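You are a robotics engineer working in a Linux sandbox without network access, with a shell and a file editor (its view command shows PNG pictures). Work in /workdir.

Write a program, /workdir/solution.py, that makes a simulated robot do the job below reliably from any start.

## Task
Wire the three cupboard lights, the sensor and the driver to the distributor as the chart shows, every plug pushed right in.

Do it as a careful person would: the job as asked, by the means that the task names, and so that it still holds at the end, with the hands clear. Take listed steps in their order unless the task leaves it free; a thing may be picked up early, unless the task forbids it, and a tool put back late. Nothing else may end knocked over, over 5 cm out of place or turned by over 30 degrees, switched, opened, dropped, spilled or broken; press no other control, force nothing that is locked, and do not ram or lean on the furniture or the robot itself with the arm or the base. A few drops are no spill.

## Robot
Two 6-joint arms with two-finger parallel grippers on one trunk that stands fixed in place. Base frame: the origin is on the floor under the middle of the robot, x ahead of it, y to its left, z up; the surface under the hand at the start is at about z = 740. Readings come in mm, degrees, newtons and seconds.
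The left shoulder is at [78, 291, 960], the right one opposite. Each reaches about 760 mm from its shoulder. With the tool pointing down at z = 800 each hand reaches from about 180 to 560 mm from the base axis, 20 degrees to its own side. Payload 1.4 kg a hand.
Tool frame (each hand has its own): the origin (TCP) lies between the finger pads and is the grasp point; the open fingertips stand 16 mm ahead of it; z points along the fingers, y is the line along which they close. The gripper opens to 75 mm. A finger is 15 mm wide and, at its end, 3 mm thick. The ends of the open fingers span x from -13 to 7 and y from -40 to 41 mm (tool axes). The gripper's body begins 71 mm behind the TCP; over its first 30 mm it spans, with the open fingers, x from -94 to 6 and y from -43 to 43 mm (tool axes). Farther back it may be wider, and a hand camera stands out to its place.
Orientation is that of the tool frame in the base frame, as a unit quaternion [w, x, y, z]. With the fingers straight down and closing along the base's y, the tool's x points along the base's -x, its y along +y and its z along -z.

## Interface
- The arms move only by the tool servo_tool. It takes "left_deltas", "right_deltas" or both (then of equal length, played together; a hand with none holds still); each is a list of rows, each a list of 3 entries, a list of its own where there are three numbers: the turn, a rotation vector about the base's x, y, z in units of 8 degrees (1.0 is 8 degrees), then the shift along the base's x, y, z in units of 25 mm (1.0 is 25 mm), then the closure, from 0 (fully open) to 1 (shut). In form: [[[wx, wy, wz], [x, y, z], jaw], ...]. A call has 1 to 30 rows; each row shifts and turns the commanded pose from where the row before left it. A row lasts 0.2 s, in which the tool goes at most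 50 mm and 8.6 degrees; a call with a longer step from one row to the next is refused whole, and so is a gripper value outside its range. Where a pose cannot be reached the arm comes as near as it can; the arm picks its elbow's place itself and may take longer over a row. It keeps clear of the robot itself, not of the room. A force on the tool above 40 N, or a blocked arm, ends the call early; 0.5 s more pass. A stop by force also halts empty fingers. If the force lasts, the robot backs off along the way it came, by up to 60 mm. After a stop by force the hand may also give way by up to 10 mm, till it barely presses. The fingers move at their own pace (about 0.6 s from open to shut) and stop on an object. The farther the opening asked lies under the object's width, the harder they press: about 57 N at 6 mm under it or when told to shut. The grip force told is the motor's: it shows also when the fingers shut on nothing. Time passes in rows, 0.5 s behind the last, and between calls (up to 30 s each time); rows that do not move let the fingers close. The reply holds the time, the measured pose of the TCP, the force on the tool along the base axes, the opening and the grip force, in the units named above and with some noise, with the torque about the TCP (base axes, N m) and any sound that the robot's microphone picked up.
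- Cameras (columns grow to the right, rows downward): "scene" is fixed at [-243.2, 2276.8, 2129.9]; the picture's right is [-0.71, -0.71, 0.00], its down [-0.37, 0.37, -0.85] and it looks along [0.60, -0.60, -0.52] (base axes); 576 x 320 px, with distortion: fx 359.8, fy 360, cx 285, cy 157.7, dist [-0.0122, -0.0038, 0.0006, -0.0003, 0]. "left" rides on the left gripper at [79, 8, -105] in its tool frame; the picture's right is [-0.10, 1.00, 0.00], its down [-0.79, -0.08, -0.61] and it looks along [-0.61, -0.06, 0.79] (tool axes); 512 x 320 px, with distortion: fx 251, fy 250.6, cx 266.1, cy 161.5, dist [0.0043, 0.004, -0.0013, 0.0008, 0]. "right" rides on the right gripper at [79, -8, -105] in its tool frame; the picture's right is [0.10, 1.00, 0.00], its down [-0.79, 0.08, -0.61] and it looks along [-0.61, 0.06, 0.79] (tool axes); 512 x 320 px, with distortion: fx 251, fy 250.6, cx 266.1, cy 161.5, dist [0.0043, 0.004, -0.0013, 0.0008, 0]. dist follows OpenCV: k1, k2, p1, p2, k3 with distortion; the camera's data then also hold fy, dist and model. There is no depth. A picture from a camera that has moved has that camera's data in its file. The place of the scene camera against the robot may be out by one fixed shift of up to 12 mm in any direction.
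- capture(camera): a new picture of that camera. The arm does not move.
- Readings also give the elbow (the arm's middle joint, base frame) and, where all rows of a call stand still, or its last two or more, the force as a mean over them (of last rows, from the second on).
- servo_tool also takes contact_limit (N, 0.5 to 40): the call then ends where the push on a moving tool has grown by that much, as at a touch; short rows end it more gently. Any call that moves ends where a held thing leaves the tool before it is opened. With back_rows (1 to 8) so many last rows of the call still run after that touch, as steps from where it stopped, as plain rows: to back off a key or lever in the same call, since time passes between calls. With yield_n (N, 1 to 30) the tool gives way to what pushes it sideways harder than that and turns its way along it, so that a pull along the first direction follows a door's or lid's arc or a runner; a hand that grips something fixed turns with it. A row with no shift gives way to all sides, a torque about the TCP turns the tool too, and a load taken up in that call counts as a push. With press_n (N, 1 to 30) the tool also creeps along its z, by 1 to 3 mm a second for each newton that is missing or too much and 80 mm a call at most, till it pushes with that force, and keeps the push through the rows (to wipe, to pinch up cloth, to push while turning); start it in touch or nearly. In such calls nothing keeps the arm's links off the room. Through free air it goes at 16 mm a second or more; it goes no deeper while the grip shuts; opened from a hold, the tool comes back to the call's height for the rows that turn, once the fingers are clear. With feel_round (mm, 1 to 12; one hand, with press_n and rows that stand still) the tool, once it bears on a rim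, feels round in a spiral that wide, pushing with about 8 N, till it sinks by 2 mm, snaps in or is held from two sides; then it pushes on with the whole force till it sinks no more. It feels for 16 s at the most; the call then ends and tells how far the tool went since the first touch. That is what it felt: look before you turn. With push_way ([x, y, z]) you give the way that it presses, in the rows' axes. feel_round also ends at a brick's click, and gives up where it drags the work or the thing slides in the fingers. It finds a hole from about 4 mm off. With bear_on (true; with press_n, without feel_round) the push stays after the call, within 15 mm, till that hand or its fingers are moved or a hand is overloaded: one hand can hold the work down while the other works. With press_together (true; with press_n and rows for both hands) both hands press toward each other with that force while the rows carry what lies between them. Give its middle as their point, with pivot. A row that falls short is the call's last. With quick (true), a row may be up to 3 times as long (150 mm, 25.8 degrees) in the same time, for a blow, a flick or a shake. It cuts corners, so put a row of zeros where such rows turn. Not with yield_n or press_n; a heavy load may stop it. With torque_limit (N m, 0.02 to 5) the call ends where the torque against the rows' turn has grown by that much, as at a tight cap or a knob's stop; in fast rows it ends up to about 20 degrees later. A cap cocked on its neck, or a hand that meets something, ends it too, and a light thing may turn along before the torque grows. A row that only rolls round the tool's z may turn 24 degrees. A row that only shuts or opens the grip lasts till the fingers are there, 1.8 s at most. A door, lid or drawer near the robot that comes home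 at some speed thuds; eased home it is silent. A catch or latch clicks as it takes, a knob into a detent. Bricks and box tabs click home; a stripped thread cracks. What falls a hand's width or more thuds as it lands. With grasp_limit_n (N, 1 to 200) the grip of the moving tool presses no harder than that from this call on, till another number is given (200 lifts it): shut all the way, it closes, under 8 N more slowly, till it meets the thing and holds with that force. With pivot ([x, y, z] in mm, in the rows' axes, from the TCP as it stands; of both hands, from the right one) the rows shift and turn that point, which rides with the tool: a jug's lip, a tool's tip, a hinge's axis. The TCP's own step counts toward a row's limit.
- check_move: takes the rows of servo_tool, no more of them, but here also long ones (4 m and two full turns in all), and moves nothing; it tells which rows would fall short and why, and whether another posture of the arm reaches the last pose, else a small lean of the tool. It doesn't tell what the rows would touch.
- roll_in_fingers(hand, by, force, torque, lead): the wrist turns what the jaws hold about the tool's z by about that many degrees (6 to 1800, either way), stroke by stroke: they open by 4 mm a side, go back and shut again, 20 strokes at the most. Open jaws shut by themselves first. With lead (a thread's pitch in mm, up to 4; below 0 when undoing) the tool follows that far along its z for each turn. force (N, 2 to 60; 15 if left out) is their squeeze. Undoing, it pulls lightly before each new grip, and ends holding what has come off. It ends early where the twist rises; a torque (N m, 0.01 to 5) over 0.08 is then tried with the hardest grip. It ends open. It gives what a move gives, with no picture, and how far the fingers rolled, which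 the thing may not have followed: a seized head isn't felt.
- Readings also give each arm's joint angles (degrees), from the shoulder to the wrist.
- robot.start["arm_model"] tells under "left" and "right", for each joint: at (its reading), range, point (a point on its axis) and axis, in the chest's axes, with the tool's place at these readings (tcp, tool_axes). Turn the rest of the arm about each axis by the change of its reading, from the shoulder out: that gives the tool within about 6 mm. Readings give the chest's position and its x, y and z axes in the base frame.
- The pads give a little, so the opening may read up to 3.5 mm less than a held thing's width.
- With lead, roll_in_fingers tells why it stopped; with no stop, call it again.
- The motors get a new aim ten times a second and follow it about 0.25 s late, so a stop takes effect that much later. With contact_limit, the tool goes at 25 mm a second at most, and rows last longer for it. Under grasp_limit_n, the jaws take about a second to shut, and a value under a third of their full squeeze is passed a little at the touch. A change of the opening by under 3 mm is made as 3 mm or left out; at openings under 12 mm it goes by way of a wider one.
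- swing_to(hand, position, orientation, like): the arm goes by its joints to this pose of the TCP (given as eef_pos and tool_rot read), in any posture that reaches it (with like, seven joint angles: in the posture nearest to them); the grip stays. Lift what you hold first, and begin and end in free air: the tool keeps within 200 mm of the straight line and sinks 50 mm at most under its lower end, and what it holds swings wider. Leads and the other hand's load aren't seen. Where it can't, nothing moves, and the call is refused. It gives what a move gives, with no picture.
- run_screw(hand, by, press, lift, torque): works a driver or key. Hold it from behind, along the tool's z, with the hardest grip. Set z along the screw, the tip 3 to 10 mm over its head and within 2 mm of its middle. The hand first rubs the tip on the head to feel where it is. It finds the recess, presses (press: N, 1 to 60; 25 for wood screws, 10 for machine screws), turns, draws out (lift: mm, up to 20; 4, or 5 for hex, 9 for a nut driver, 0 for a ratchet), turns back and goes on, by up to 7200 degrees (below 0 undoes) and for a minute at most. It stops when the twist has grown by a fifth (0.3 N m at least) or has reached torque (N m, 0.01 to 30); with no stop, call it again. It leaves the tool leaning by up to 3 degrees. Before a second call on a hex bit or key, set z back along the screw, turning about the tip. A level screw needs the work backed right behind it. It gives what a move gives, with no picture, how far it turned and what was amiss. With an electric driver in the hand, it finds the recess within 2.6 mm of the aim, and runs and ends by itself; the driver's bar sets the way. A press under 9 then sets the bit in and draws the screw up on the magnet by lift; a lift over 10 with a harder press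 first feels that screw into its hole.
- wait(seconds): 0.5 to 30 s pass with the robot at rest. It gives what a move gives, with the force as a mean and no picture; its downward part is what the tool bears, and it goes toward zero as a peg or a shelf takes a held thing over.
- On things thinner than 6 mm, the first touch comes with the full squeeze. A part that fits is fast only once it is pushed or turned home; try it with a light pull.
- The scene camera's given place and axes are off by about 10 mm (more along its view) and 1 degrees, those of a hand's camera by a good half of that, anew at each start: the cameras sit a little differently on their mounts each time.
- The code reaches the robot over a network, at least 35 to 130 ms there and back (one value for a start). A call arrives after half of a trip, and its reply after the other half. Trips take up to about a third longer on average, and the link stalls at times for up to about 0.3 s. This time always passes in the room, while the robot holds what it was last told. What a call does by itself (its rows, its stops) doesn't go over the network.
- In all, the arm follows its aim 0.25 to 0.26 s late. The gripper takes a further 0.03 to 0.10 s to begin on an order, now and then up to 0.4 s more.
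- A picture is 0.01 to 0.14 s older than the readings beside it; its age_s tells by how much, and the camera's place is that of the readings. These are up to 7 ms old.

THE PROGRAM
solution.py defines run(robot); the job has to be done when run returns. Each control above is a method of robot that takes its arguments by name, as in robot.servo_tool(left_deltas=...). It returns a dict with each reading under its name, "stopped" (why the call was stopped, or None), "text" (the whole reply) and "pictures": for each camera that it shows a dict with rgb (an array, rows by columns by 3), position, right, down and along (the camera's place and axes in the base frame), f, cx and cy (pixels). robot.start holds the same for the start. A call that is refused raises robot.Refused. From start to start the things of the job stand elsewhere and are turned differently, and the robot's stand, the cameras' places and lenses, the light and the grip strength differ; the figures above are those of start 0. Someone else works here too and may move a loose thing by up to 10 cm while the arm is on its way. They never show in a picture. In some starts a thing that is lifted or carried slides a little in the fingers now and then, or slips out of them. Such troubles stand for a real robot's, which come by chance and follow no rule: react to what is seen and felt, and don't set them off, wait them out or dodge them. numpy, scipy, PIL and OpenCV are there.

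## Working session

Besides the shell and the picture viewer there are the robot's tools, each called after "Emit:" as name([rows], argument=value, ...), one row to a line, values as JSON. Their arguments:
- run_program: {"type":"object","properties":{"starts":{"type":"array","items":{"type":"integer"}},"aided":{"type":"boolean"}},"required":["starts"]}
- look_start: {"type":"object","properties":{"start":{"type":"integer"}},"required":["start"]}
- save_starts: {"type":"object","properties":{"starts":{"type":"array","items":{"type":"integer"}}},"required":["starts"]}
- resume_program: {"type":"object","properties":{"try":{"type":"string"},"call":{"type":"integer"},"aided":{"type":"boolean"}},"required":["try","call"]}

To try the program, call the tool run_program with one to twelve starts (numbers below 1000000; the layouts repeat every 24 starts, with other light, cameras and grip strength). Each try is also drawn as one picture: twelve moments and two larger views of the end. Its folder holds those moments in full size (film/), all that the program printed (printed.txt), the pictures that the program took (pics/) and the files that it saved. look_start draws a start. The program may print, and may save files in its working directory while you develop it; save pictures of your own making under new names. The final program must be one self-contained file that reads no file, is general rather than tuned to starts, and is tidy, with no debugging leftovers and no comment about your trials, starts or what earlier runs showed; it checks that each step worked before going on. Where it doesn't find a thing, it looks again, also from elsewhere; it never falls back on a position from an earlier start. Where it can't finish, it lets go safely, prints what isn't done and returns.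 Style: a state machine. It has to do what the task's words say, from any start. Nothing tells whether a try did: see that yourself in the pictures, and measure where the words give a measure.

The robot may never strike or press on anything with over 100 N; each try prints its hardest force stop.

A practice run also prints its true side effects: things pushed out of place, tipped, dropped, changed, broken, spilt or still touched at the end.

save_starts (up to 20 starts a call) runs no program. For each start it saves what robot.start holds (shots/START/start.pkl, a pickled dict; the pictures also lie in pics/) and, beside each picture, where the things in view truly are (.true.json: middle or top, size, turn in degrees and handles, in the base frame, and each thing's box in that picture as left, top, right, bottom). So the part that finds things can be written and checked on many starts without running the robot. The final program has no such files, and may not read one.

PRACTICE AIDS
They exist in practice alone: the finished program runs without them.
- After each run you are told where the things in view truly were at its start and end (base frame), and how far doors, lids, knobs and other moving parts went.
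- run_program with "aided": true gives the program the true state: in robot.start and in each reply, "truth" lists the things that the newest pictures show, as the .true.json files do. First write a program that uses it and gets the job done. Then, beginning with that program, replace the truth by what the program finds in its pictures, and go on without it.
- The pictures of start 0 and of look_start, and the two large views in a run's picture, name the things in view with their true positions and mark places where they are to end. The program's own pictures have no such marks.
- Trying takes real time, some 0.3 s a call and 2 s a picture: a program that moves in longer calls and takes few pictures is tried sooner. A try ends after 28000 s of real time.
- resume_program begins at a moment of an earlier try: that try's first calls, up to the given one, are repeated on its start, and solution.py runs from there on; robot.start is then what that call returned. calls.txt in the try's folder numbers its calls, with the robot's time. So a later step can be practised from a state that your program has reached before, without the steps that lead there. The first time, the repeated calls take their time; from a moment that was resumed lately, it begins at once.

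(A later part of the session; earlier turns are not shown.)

View /workdir/view/a.png

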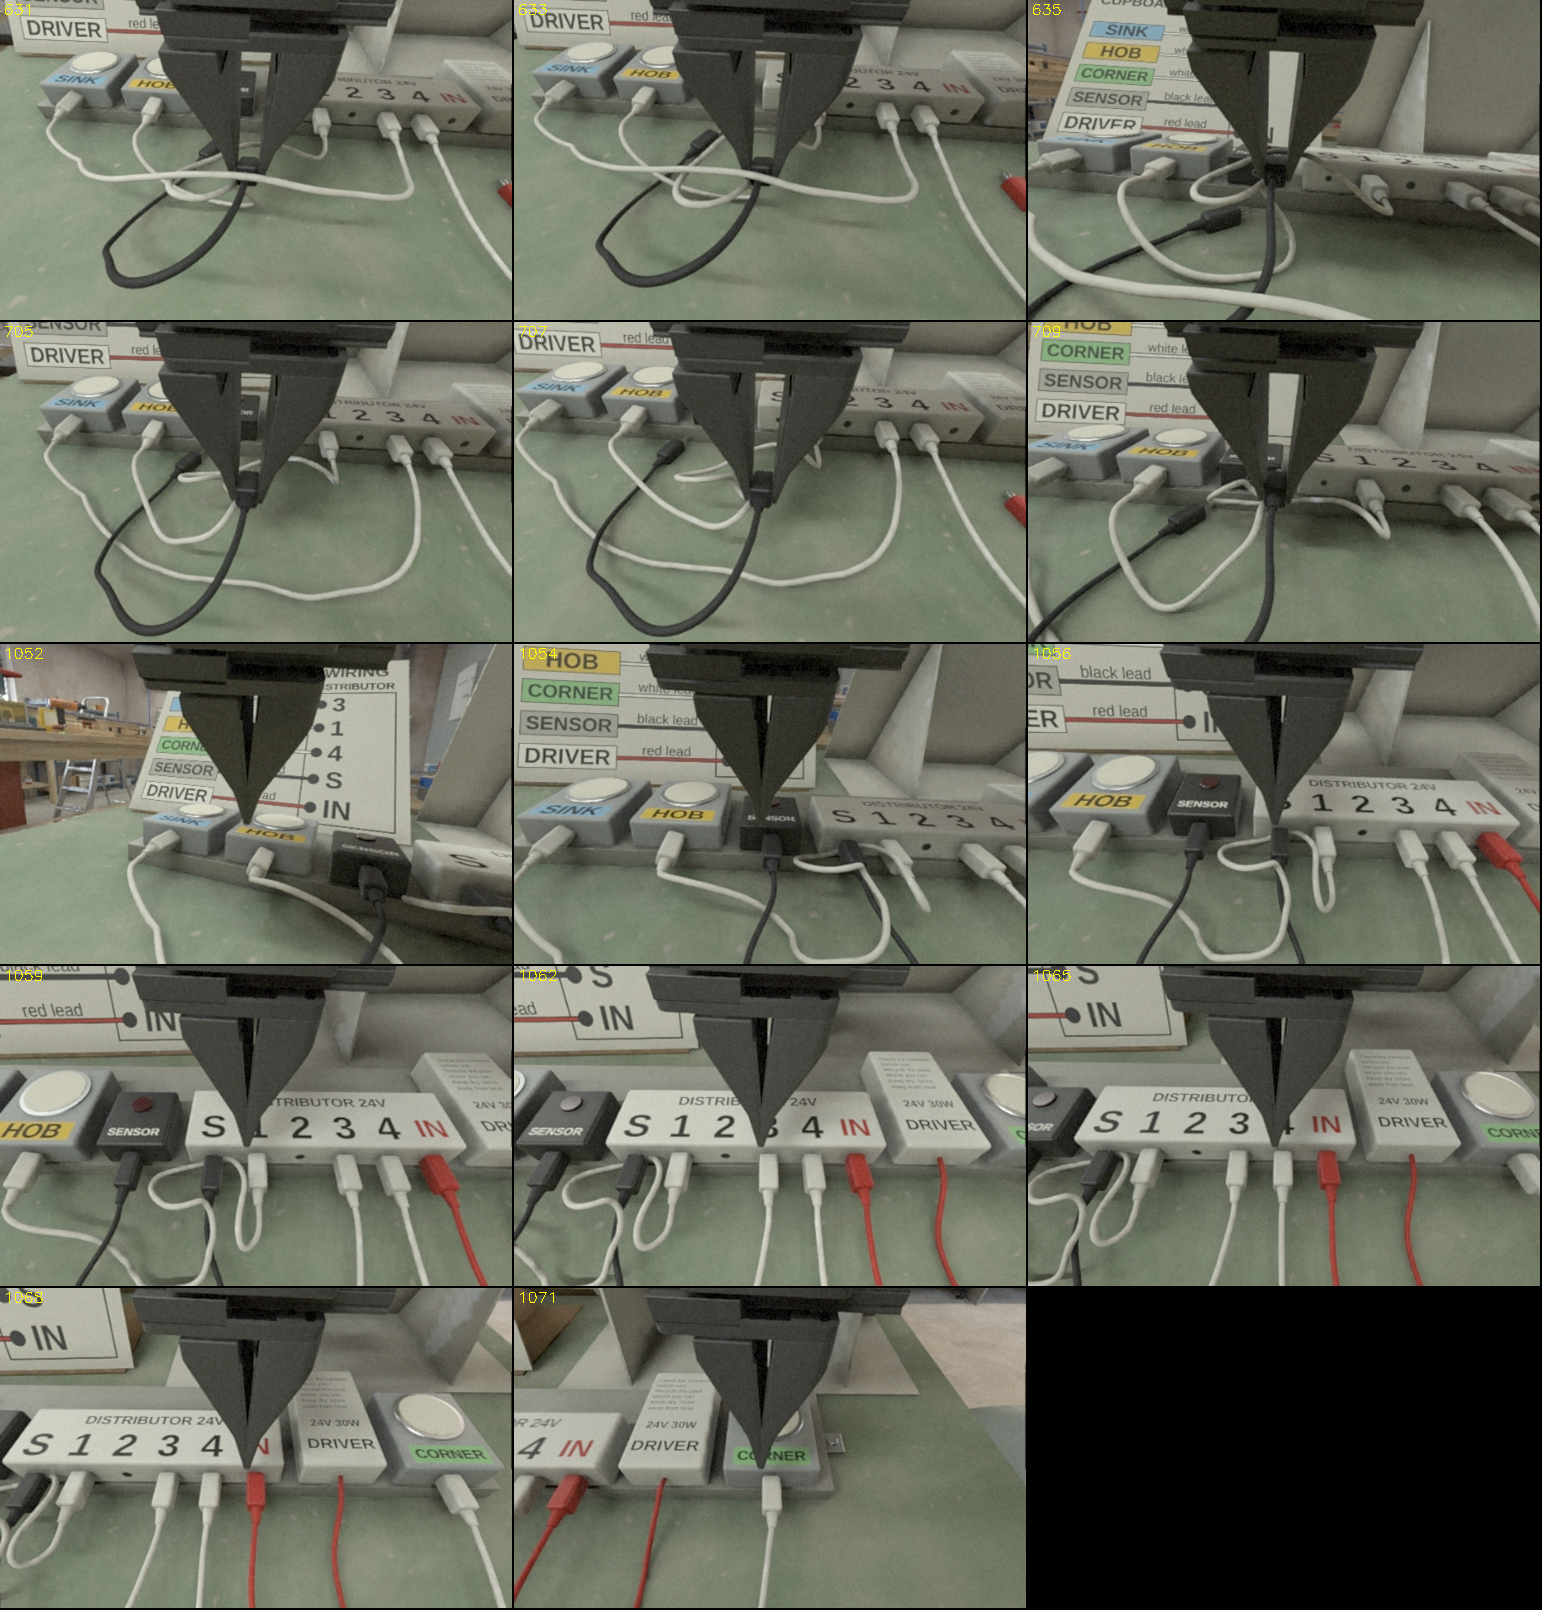

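```bash
cd /workdir && wc -l src/*.py && ls
```

```text
   213 src/a_geometry.py
   171 src/b_arm.py
   194 src/c_calibration.py
   194 src/d_motion.py
   148 src/e_board.py
    73 src/f_chart.py
   305 src/g_leads.py
   285 src/h_plans.py
    63 src/i_outlines.py
   149 src/j_wiring.py
   524 src/z_job.py
  2319 total
dev
old
pics
runs
shots
solution.py
src
start0
view
```

```bash
cd /workdir && cat src/z_job.py
```

```text
# ----------------------------------------------------------------------------------------------------------------
# The job
# ----------------------------------------------------------------------------------------------------------------

# Hand poses for the first look round, as (x, y on the arm's own side, z, heading to that side, tilt).
OVERVIEW = ((300, 330, 960, 0, -5), (330, 150, 980, 0, 10), (370, 220, 950, 0, 28), (380, 20, 950, -20, 22),
            (290, 60, 920, -30, 0))
# Near views of the sockets and of the table, as (ahead, to the arm's own side, height, swing, tilt, distance).
SURVEY_SIGHTS = (*[(-65, side, SOCKET_HEIGHT, 0, 30, 183) for side in (260, 130, 0, -100)],
                 (-120, -50, TABLE, -85, 20, 235), (-100, 80, TABLE, -50, 20, 235), (-95, 285, TABLE, 45, 20, 235),
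                 (-120, 380, TABLE, 80, 20, 235), (-190, 300, TABLE, 0, 0, 235), (-150, 80, TABLE, 0, 0, 235))
# Views of the chart, as (left, swing, tilt, distance).
CHART_SIGHTS = ((220, 0, 52, 450), (205, 10, 58, 400), (240, -10, 55, 420), (220, 20, 50, 470))
SOCKETS = (*LAMPS, SENSOR, *TERMINALS.values())
LIFT, CARRY = 24.0, 52.0
FLEX = 0.35  # mm that the hand seems to advance for each newton that it pushes with
# How to try the pin, as (left, up) from the socket and a pitch; one that misses slides down the face.
PROBES = ((0.0, 1.2, 0.0), (0.0, 3.8, 0.0), (0.0, 1.5, 0.0), (2.2, 2.5, 0.0), (-2.2, 2.5, 0.0), (0.0, 1.5, 6.0),
          (0.0, 1.5, -6.0), (0.0, -2.0, 0.0), (0.0, 2.5, 0.0), (0.0, 6.0, 3.0))
# Each push as (N, pitch, yaw): the hand rocks by these angles, and holds less hard, so that a canted pin straightens.
PUSHES = ((4, 0, 0), (7, 0, 0), (10, 3, 0), (13, 4, 0), (16, 5, 0), (16, 4, 2), (19, 4, -2), (22, 5, 0), (25, 3, 0))
STEADY_PUSH, PUSHING_GRIP, FULL_GRIP = 10.0, 27.0, 200.0  # N; harder pushes come as pulses
PULLS = (0.0, 5.0, 9.0, 13.0)
SEATED = 4.5  # a plug that is seen farther out of its socket than this is pushed again
ASKEW = 18.0  # a plug that is pitched by more than this in the fingers is laid down and taken anew
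SURE_PAIRING = 25.0
DETOUR = 5.0  # a direct plan that costs more than this is weighed against laying the plug down first
MOST_SETBACKS, MOST_RESEATS, MOST_STATES = 30, 4, 700
UNUSABLE = (ValueError, IndexError, cv2.error)  # what comes of fitting something to a picture that does not show it


class State(enum.Enum):
    SURVEY = "find the board and calibrate the arms"
    CHART = "read the chart"
    SCAN = "find the loose plugs"
    CHOOSE = "choose the next plug"
    INSPECT = "look closely at the plug"
    DRAW = "draw the plug away from the board"
    TUG = "bring the plug out by its cable"
    PICK = "pick up the plug"
    LAY = "lay the plug down"
    GAUGE = "see how the plug sits in the fingers"
    INSERT = "plug it in"
    VERIFY = "check the sockets"
    RESEAT = "push a plug home again"
    RECOVER = "let go and get clear"
    FINISH = "withdraw"
    DONE = "done"


class Job:
    """The state machine: each state's method does its step, checks it and returns the next state."""

    def __init__(self, robot):
        self.rig = Rig(robot)
        self.arms = self.rig.arms
        self.views = [View(robot.start["pictures"][arm.hand], arm) for arm in self.arms]
        self.board = self.wiring = self.table = None
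        self.step = self.end = self.plan = self.grip = self.held = None
        self.is_due, self.opening = False, OPEN_GAP
        self.setbacks = self.doubts = 0

    def run(self, state=State.SURVEY):
        for count in itertools.count():
            note("==", state.name)  #DBG
            try:
                state = getattr(self, state.name.lower())()
            except (Trouble, *UNUSABLE) as trouble:
                print(f"Could not {state.value}: {trouble}.")
                note("TROUBLE", state.name, trouble if isinstance(trouble, Trouble) else _tb.format_exc())  #DBG
                self.setbacks += 1
                state = (State.DONE if state is State.FINISH else State.FINISH if self.setbacks > MOST_SETBACKS + 2
                         else State.RECOVER)
            if state is State.DONE:
                return self.report()
            if state in (State.CHOOSE, State.VERIFY) and count > MOST_STATES:
                state = State.FINISH

    def report(self):
        if not self.wiring:
            print("Not done: nothing is wired.")
            return
        undone = ", ".join(end.colour for end in self.wiring.ends if end.socket is None or not end.snapped)
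        print(f"Not done: these plugs are not right in: {undone}." if undone else "Done: all nine plugs are in.")

    # Looking

    def behold(self, ahead, left, height, swing, tilt, distance, arms=None):
        """A view of a place in the board's frame, by the arm on that side if it can, or None."""
        point = self.board.place(ahead, left, height)
        arms = arms or sorted(self.arms, key=lambda arm: -arm.side * point[1])
        return self.rig.behold(arms, point, self.board.heading + swing, tilt, distance)

    def vary(self, spread):
        """An offset that differs after each setback, so that a second look comes from elsewhere."""
        return spread * math.sin(2.4 * (self.setbacks + self.doubts))

    def look_round(self, arm):
        """Views of the table with open fingers, from which the camera's mount is found."""
        arm.set_gap(FULL_GAP)
        views = []
        for x, y, z, heading, tilt in OVERVIEW:
            self.rig.reach(arm, vec(x + self.vary(20.0), arm.side * (y + self.vary(40.0)), z),
                           tool_axes(arm.side * heading + self.vary(12.0), tilt))
            views.append(self.rig.look(arm))
        groups = [views] + [list(group) for group in itertools.combinations(views, 2)]
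        if arm.eye is arm.told_eye and not any(find_mount(arm, group) for group in groups):
            raise Trouble(f"the {arm.hand} fingertips do not stand out in the pictures")
        return views

    def survey(self):
        views = self.views[:2] + [view for arm in self.arms for view in self.look_round(arm)]
        survey = Survey(self.arms)
        for view in views:
            view.update()
            survey.add(view)
        survey.fit()
        self.board, likeness = Board.find(views)
        note("board", self.board.origin, self.board.heading, likeness)  #DBG
        if likeness < 0.4:
            raise Trouble("the board is not in sight")
        for arm in self.arms[::-1]:
            arm.set_gap(0.0)
            for ahead, left, height, swing, tilt, distance in SURVEY_SIGHTS:
                view = self.behold(ahead, 30.0 + arm.side * left, height, arm.side * swing, tilt, distance, [arm])
                if view:
                    views.append(view)
                    survey.add(view)
        agreeing = survey.fit()
        sighted = self.board.refine(views, SOCKETS)
        note("survey", agreeing, sighted, *[arm.model for arm in self.arms])  #DBG
        if min(agreeing) < 150 or sighted < 8:
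            raise Trouble("too few marks and sockets are seen")
        self.views = views
        return State.CHART

    def chart(self):
        readings = []
        for arm in self.arms:
            arm.set_gap(FULL_GAP)
        for left, swing, tilt, distance in CHART_SIGHTS:
            view = self.behold(195.0, left + self.vary(40.0), TABLE + 110.0, swing + self.vary(8.0), tilt, distance)
            reading = view and read_chart(view, self.board, self.views)
            note("chart", reading)  #DBG
            if reading and reading in readings:
                self.wiring, self.views = Wiring(self.board, reading), []
                return State.SCAN
            readings.append(reading)
        raise Trouble("no two readings agree")

    def scan(self):
        spots = [(-65, 370), (-180, 370), (-180, 160), (-65, 160), (-65, -50), (-180, -50), (-180, -260), (-65, -260)]
        for arm in self.arms:
            arm.set_gap(0.0)
        views = [self.behold(ahead + self.vary(15.0), left + self.vary(35.0), TABLE, self.vary(15.0), 0.0, 235.0)
                 for ahead, left in (spots[::-1] if self.arms[0] in self.rig.parked else spots)]
        self.table = Scan([view for view in views if view], self.board)
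        self.wiring.update(self.table, lambda end: self.way_out(end) == math.inf)
        return State.CHOOSE

    # Deciding

    def choose(self):
        if not self.wiring.loose():
            return State.VERIFY
        steps, margin = self.wiring.steps()
        note("margin", margin, self.wiring.misfit[np.triu_indices(6, 1)].round())  #DBG
        if (margin < SURE_PAIRING or not all(step.end.in_sight for step in steps)) and self.doubts < 2:
            self.doubts += 1
            return State.SCAN
        movable = [step for step in steps if step.end.in_sight and step.end.handled < 2 and step.end.balks < 2]
        self.step = next((step for step in movable if self.wiring.is_in_the_way(step, steps[0])), steps[0])
        self.end, self.is_due = self.step.end, self.step is steps[0]
        if not self.end.plug:
            self.end.plug = Plug(self.end.colour, self.board.place(-25.0, self.step.socket, TABLE), self.board.axes)
        self.make_plan()
        return State.TUG if self.plan.grip.hold.action == "TUG" else State.INSPECT

    def planner(self, plug):
        end, board = self.end, self.board
        loose = [other.plug for other in self.wiring.loose() if other is not end and other.in_sight]
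        seated = [seat(board, other.colour, other.socket) for other in self.wiring.seated() if other is not end]
        return Planner(self.arms, board, self.step, plug, loose, seated)

    def other_end(self):
        """The plug at the other end of the chosen lead, if it is known, and whether it is fixed there."""
        other = self.step.other
        if other is None:
            return seat(self.board, RED, DRIVER, out=-2 * HALF_LENGTH - TAIL), True
        if other.socket is not None:
            return seat(self.board, other.colour, other.socket), True
        return other.plug if other.in_sight else None, False

    def places(self, planner, stow):
        """Where the chosen plug could be laid down, given where the other end of its lead is."""
        (other, taut), arches = self.other_end(), set(itertools.chain(*self.wiring.circuits)) - {self.step.socket}
        anchor = (self.board.place(-45.0, self.step.other_socket, TABLE) if taut
                  else other.place(-HALF_LENGTH - TAIL) if other else None)
        return planner.places(self.table, anchor, taut, arches, stow)

    def make_plan(self, sure=True):
        end, planner = self.end, self.planner(self.end.plug)
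        self.plan = cheapest([planner.direct()] if self.is_due and sure and not planner.needs_bow else [])
        if self.plan.cost > DETOUR:
            grips = list(planner.grips())
            detour = planner.detour(grips, self.places(planner, stow=end.colour != WHITE and not self.is_due))
            self.plan = detour if detour.cost + 1.0 < self.plan.cost else self.plan
            hardship = cheapest(grips).cost if self.plan else math.inf
            if hardship > END_TO_END.cost:
                pull = cheapest([*planner.drawings(), *planner.tugs(self.table, *self.other_end())])
                self.plan = pull if pull.cost < hardship else self.plan
        if not self.plan:
            end.balks += 1
            raise Trouble(f"no hand can take the {end.colour} plug")
        p, g = self.plan, self.plan.grip  #DBG
        note("plan", end.colour, self.board.local(end.plug.centre)[:2].round(), round(end.plug.heading), "to", self.step.socket, g.arm.hand, "cost", round(p.cost, 1), "z", g.tool[:, 2], "rev" * int(g.tool[1, 1] < 0), g.hold.action, "along", round(g.hold.along), "roll", p.lean[1], "goal", p.goal and (self.board.local(p.goal.centre)[:2].round().tolist(), round(p.goal.heading)))  #DBG

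    def look_closely(self):
        """Renews the chosen plug's pose from a near view by the arm that is to handle it, if need be from the sides."""
        end, grip, sightings = self.end, self.plan.grip, []
        for arm in self.arms:
            arm.set_gap(OPEN_GAP)
        heading = heading_of(grip.pose(end.plug)[1][:, 1]) - 90.0
        for swing, tilt, handicap in ((0.0, 3.0, 0.0), (55.0, 15.0, 2.5), (-55.0, 15.0, 2.5)):
            sight = end.plug.centre, heading + swing, tilt, 205.0
            view = self.rig.behold([grip.arm], *sight) or self.rig.behold(self.arms, *sight)
            near = [plug for plug in (Scan([view], self.board).plugs(end.colour, end.plug.centre, 45.0) if view else [])
                    if plug.fit > 0.8 * LEAST_FIT[end.colour] and norm(plug.centre - end.plug.centre) < 30.0]
            note("inspect", [((p.centre - end.plug.centre) @ end.plug.axes, round(wrap(p.heading - end.plug.heading), 1), round(float(p.fit), 2), round(float(p.surety), 2)) for p in near])  #DBG
            sightings += [(0.5 * norm(plug.centre - end.plug.centre) - 10.0 * plug.fit + handicap, plug)
                          for plug in near]
            if any(plug.fit > 1.5 * LEAST_FIT[end.colour] for plug in near):
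                break
        if not sightings:
            end.mistrust(grip)
            raise Trouble(f"the {end.colour} plug is not where it was")
        end.see(min(sightings, key=lambda sighting: sighting[0])[1])

    def inspect(self):
        self.look_closely()
        self.make_plan(sure=self.end.plug.surety > 0.6 or self.end.handled > 2)
        return State[self.plan.grip.hold.action]

    # Handling

    def close_on(self, gap=0.0):
        """Sets the open fingers about the chosen plug as planned, and closes them to this gap."""
        rig, grip, plug = self.rig, self.plan.grip, self.end.plug
        arm, (tcp, tool) = grip.arm, grip.pose(plug)
        self.end.mistrust(grip)
        self.opening = max(grip.hold.gap, OPEN_GAP)
        arm.set_gap(grip.hold.gap)
        rig.reach(arm, tcp + 19.0 * UP, tool)
        rig.move(arm, (tcp + 13.0 * UP, tool), speed=5.0)
        rig.settle(arm, tcp + 13.0 * UP, tool, (1.8, 1.0, 2.5), plug.axes)
        rig.move(arm, (tcp, tool), speed=3.5)
        note("down", (arm.true_pose()[0] - tcp) @ plug.axes, arm.force)  #DBG
        if arm.true_pose()[0][2] < tcp[2] + 6.0 or arm.force[2] < 3.0:
            rig.settle(arm, tcp, tool, (3.0, 2.0, 0.9), plug.axes, nudges=3)
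        if arm.true_pose()[0][2] > tcp[2] + 3.5:
            raise Trouble("something lies under the fingers")
        rig.grip(arm, gap)
        note("shut", (arm.true_pose()[0] - tcp) @ plug.axes, np.degrees(rotvec_of(arm.true_pose()[1] @ tool.T)), arm.gap, arm.force)  #DBG

    def take_hold(self):
        grip = self.plan.grip
        if not grip.is_holding():
            raise Trouble("the fingers did not close on the plug alone")
        self.grip = self.held = grip.closed(*grip.arm.true_pose(), self.end.plug)

    def draw(self):
        end, arm = self.end, self.plan.grip.arm
        self.close_on(2 * HALF_LENGTH - 4.0)
        at, rot = arm.true_pose()
        self.rig.tow(arm, (at + self.plan.goal.centre - end.plug.centre + 3.0 * UP, rot), speed=5.0)
        note("drawn", arm.gap, arm.force)  #DBG
        if arm.gap < 2 * HALF_LENGTH - 2.5:
            raise Trouble("the fingers did not keep it")
        end.plug.centre = self.plan.goal.centre
        self.let_go(arm)
        return State.CHOOSE

    def tug(self):
        """Pulls at the cable; the next scan shows whether the plug has come along."""
        end, arm = self.end, self.plan.grip.arm
        self.close_on()
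        if arm.gap > 9.0:
            raise Trouble("the fingers did not close on the cable alone")
        (at, rot), pull = arm.true_pose(), self.plan.goal.centre - end.plug.centre
        self.rig.tow(arm, (at + 0.1 * pull + 6.0 * UP, rot), (at + pull + 10.0 * UP, rot), speed=8.0)
        end.plug.centre = end.plug.centre + 0.7 * pull
        self.let_go(arm)
        return State.SCAN

    def pick(self):
        self.close_on()
        self.take_hold()
        self.lift()
        self.end.failures.clear()
        self.end.handled += 1
        return State.LAY if self.plan.goal else State.GAUGE

    def lift(self):
        """Raises the held plug, drawing it back from under whatever may lie on its nose and away from the board."""
        arm, plug = self.grip.arm, self.grip.below(self.end.plug)
        at, rot = arm.true_pose()
        shift = -18.0 * level(plug.heading)
        shift -= max(0.0, self.board.local(plug.centre + shift)[0] + 35.0) * self.board.axes[:, 0]
        shift *= arm.strain(at + shift + LIFT * UP, rot) < math.inf
        self.rig.tow(arm, (at + 0.2 * shift + 7.0 * UP, rot), (at + shift + LIFT * UP, rot), speed=9.0)
        self.grip.check()

    def put_down(self, grip, goal):
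        arm = grip.arm
        tcp, tool = grip.pose(goal)
        at, rot = arm.true_pose()
        over = tcp + LIFT * UP - 25.0 * level(goal.heading)
        rise = min(norm(over - at) / 4.0, CARRY - LIFT) * UP
        self.rig.tow(arm, (at + rise, rot), (over + rise, tool), (over, tool), speed=15.0)
        grip.check()
        self.rig.move(arm, (tcp + 6.0 * UP, tool), (tcp - 0.5 * UP, tool), speed=6.0)
        self.end.plug = grip.below(self.end.plug)
        self.let_go(arm)

    def let_go(self, arm):
        """Opens the fingers and raises them so high that a cable which hangs on one of them slides off."""
        self.grip = None
        self.rig.grip(arm, max(arm.gap, self.opening))
        at, rot = arm.true_pose()
        height = next((z for z in (CRUISE + 70.0, CRUISE + 35.0) if arm.strain(vec(at[:2], z), rot) < math.inf), CRUISE)
        if at[2] < height - 10.0:
            self.rig.move(arm, (vec(at[:2], height), rot), speed=14.0)

    def lay(self):
        self.put_down(self.grip, self.plan.goal)
        return State.CHOOSE if self.is_due else State.SCAN

    # Plugging in

    def gauge(self):
        rig, end, grip = self.rig, self.end, self.grip
        toward = math.copysign(1.0, self.step.other_socket - self.step.socket)
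        upright = 8.0 - math.degrees(math.atan2(grip.tool[0, 2], -grip.tool[2, 2]))
        poses = [grip.pose(seat(self.board, end.colour, self.step.socket + toward * left, SOCKET_HEIGHT + up, 95.0,
                                (upright + pitch, self.plan.lean[1])))
                 for pitch in (0.0, 12.0) for left, up in ((35, 20), (10, 10), (-15, 20), (-40, 10))]
        poses = [pose for pose in poses if grip.arm.strain(*pose) < math.inf][:2]
        if not poses:
            raise Trouble("the hand cannot show it to its camera")
        at, rot = grip.arm.true_pose()
        views = []
        for way in ([(at + (CARRY - LIFT) * UP, rot), poses[0]], poses[-1:]):
            rig.tow(grip.arm, *way, speed=15.0)
            grip.check()
            views.append(rig.look(grip.arm))
        pitch, shift = sit_in_hand(views, self.board, grip, end.colour)
        if abs(pitch) > ASKEW and end.handled < 5:
            raise Trouble("it hangs askew in the fingers")
        self.held = grip.tipped(pitch, shift)
        return State.INSERT

    def line_up(self, out, left=0.0, up=0.0):
        """The hand's pose with the held plug so far out of its socket, and so far off the socket's axis."""
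        plug = seat(self.board, self.end.colour, self.step.socket + left, SOCKET_HEIGHT + up, out, self.plan.lean)
        return self.held.pose(plug)

    def insert(self):
        rig, end, arm, pin = self.rig, self.end, self.held.arm, PIN[self.end.colour]
        *probe, pitch = PROBES[end.misses % len(PROBES)]
        planner = self.planner(end.plug)
        self.plan = next(filter(None, (planner.way_in(self.held, pitch + skew) for skew in (0, -4, 4, -8, 8))), None)
        if not self.plan:
            raise Trouble("it sits askew in the fingers")
        offset = self.sight_socket() + probe
        rig.move(arm, self.line_up(pin + 18.0, offset[0], 12.0), self.line_up(pin + 10.0, *offset), speed=10.0)
        rig.move(arm, self.line_up(pin + 5.0, *offset), speed=3.0)
        rig.settle(arm, *self.line_up(pin + 5.0, *offset), (1.8, 0.5, 0.5), self.board.axes,
                   self.held.point(HALF_LENGTH + pin), nudges=8)
        self.held.check()
        note("probe", probe, self.plan.lean)  #DBG
        return self.drive_home(offset)

    def drive_home(self, offset):
        """Pushes the plug in and lets go of it if it snaps home or sticks; else draws it back for another try."""
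        end = self.end
        if self.push(offset):
            end.snapped, end.reseats = True, 0
        if end.snapped or not self.draw_back():
            end.socket, end.step, self.doubts = self.step.socket, self.step, 0
            self.let_go(self.held.arm)
            return State.SCAN if end.snapped and self.wiring.loose() else State.VERIFY
        end.socket, end.misses = None, end.misses + 1
        if end.misses % 2 == 0:
            raise Trouble("the plug does not go home")
        return State.GAUGE

    def way_left(self, offset, force=0.0):
        """How far the held plug seems to be from home, as (out, left, up), while the hand pushes with this force."""
        (at, rot), (tcp, tool) = self.held.arm.true_pose(), self.line_up(0.0, *offset)
        tip = self.held.point(HALF_LENGTH + PIN[self.end.colour])
        return (at + rot @ tip - tcp - tool @ tip) @ self.board.axes * [-1, 1, 1] + [FLEX * force, 0, 0]

    def sight_socket(self):
        """Looks past the fingers at the socket and its open neighbours. Returns how far (left, up) they are off."""
        arm, socket, filled = self.held.arm, self.step.socket, [end.socket for end in self.wiring.ends]
        near, sightings = [left for left in SOCKETS if left not in filled and abs(left - socket) < 100.0], []
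        for aside in (-38.0 * arm.side, 52.0 * arm.side):
            way = self.line_up(60.0, aside, 24.0), self.line_up(32.0, aside, 20.0)
            if socket not in dict(sightings) and arm.strain(*way[1]) < math.inf:
                self.rig.tow(arm, *way, speed=12.0)
                sightings += self.board.sightings(self.rig.look(arm), near, 6.0)
                note("offsets", [(left, (seen - [left, SOCKET_HEIGHT]).round(1)) for left, seen in sightings])  #DBG
        weights = [1.0 / (1.0 + abs(left - socket) / 30.0) for left, _ in sightings]
        return sum((weight * (seen - [left, SOCKET_HEIGHT]) for weight, (left, seen) in zip(weights, sightings)),
                   np.zeros(2)) / (0.15 + sum(weights))

    def push(self, offset):
        """Feeds the pin into the socket and pushes ever harder until the plug snaps home. Tells whether it did."""
        rig, arm = self.rig, self.held.arm
        tcp, tool = self.line_up(0.0, *offset)
        tip, ahead = self.held.point(HALF_LENGTH + PIN[self.end.colour]), self.board.axes[:, 0]
        rig.heard, steady, stopped = "", 1.5, None
        rig.squeeze(arm, PUSHING_GRIP)
        rig.move(arm, (tcp, tool), speed=2.0)
        for force, pitch, yaw in PUSHES:
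            out, *aside = self.way_left(offset, 0.0 if stopped else steady)
            note("  push", steady, self.way_left(offset, 0.0 if stopped else steady), arm.force, rig.heard)  #DBG
            astray = out < -5.0 or norm(aside) > 6.5 or (out > 14.0 and force > STEADY_PUSH)
            if "snap" in rig.heard or astray or "force" in str(stopped):
                break
            note("  shove", force)  #DBG
            steady, rock = min(force, STEADY_PUSH), turn(self.board.axes @ np.radians([0.0, pitch, yaw]))
            peak, one_way, other_way = [rig.loaded(arm, spin @ tool, tip, force * ahead)
                                        for spin in (np.eye(3), rock, rock.T)]
            pulse = [peak, one_way, peak, other_way, peak] if pitch else []
            stopped = rig.ramp(arm, *pulse, *[rig.loaded(arm, tool, tip, steady * ahead)] * 2)
        rig.ramp(arm, rig.loaded(arm, tool, tip, 0.0 * ahead), pace=4.0)
        rig.squeeze(arm, FULL_GRIP)
        note("  eased", self.way_left(offset), arm.force, arm.gap, rig.heard)  #DBG
        return "snap" in rig.heard

    def draw_back(self):
        """Pulls the held plug back from its socket, harder if it sticks. Tells whether it came."""
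        rig, arm, back = self.rig, self.held.arm, -self.board.axes[:, 0]
        (at, rot), tool, tip = arm.true_pose(), self.line_up(0.0)[1], self.held.point(HALF_LENGTH)
        start = at + rot @ tip
        rig.move(arm, (at + 20.0 * back, rot), speed=4.0)
        for force in PULLS:
            if force:
                rig.ramp(arm, *[rig.loaded(arm, tool, tip, force * back)] * 2)
            at, rot = arm.true_pose()
            note("  pull", force, (at + rot @ tip - start) @ self.board.axes, arm.force)  #DBG
            if (at + rot @ tip - start) @ back > 8.0 + FLEX * force:
                return True
        rig.ramp(arm, rig.loaded(arm, tool, tip, 0.0 * back), pace=4.0)
        return False

    def way_out(self, end):
        """How far a plug is seen to stand out of its socket; if it seems to, the middle one of three looks counts."""
        outs = []
        for swing, tilt in ((0.0, 0.0), (25.0, -8.0), (-25.0, 4.0)):
            view = self.behold(-27.0, end.socket, SOCKET_HEIGHT, swing + self.vary(8.0), tilt, 180.0)
            outs += [sit_in_socket(view, self.board, end.colour, end.socket)] if view else []
            if outs and outs[0] <= SEATED:
                break
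        return np.median(outs) if outs else 0.0

    def verify(self):
        for arm in self.arms:
            arm.set_gap(0.0)
        for end in sorted(self.wiring.seated(), key=lambda end: (end.snapped, -end.socket)):
            if end.reseats < (int(not self.wiring.loose()) if end.snapped else MOST_RESEATS):
                out = self.way_out(end)
                if out > SEATED or not end.snapped:
                    end.plug = seat(self.board, end.colour, end.socket, out=min(out, 8.0))
                    self.end, self.step = end, end.step
                    return State.RESEAT
        return State.SCAN if self.wiring.loose() else State.FINISH

    def reseat(self):
        end = self.end
        end.reseats += 1
        self.plan = cheapest(self.planner(end.plug).entries[BODY_HOLDS[0]])
        if not self.plan:
            raise Trouble("no hand can reach it")
        end.plug.axes = frame(self.board.heading, *self.plan.lean)
        self.close_on()
        if self.plan.grip.arm.gap < 9.0:
            self.wiring.unseat(end)
        self.take_hold()
        return self.drive_home(np.zeros(2))

    # Ending

    def recover(self):
        grip, self.grip = self.grip, None
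        if grip and grip.is_holding():
            self.lay_aside(grip)
        for arm in self.arms:
            if arm not in self.rig.parked:
                self.let_go(arm)
        if self.setbacks > MOST_SETBACKS:
            return State.FINISH
        return State.SCAN if self.wiring else State.CHART if len(self.views) > 2 else State.SURVEY

    def lay_aside(self, grip):
        """Draws the held plug back from the board and lays it on a clear spot, unless it lies on the table already."""
        at, rot = grip.arm.true_pose()
        if (at + rot @ grip.point(0.0))[2] > TABLE + 12.0:
            back = min(LAID + 5.0 - self.board.local(grip.below(self.end.plug).centre)[0], 0.0)
            self.rig.follow(grip.arm, self.rig.path(grip.arm, [(at + back * self.board.axes[:, 0], rot)], 5.0))
            grip.check()
            planner = self.planner(grip.below(self.end.plug))
            plan = planner.detour([Plan(0.0, grip)], self.places(planner, stow=False))
            self.put_down(grip, plan.goal or planner.plug)

    def finish(self):
        for arm in self.arms:
            self.rig.park(arm)
        return State.DONE


def run(robot):
    Job(robot).run()
```

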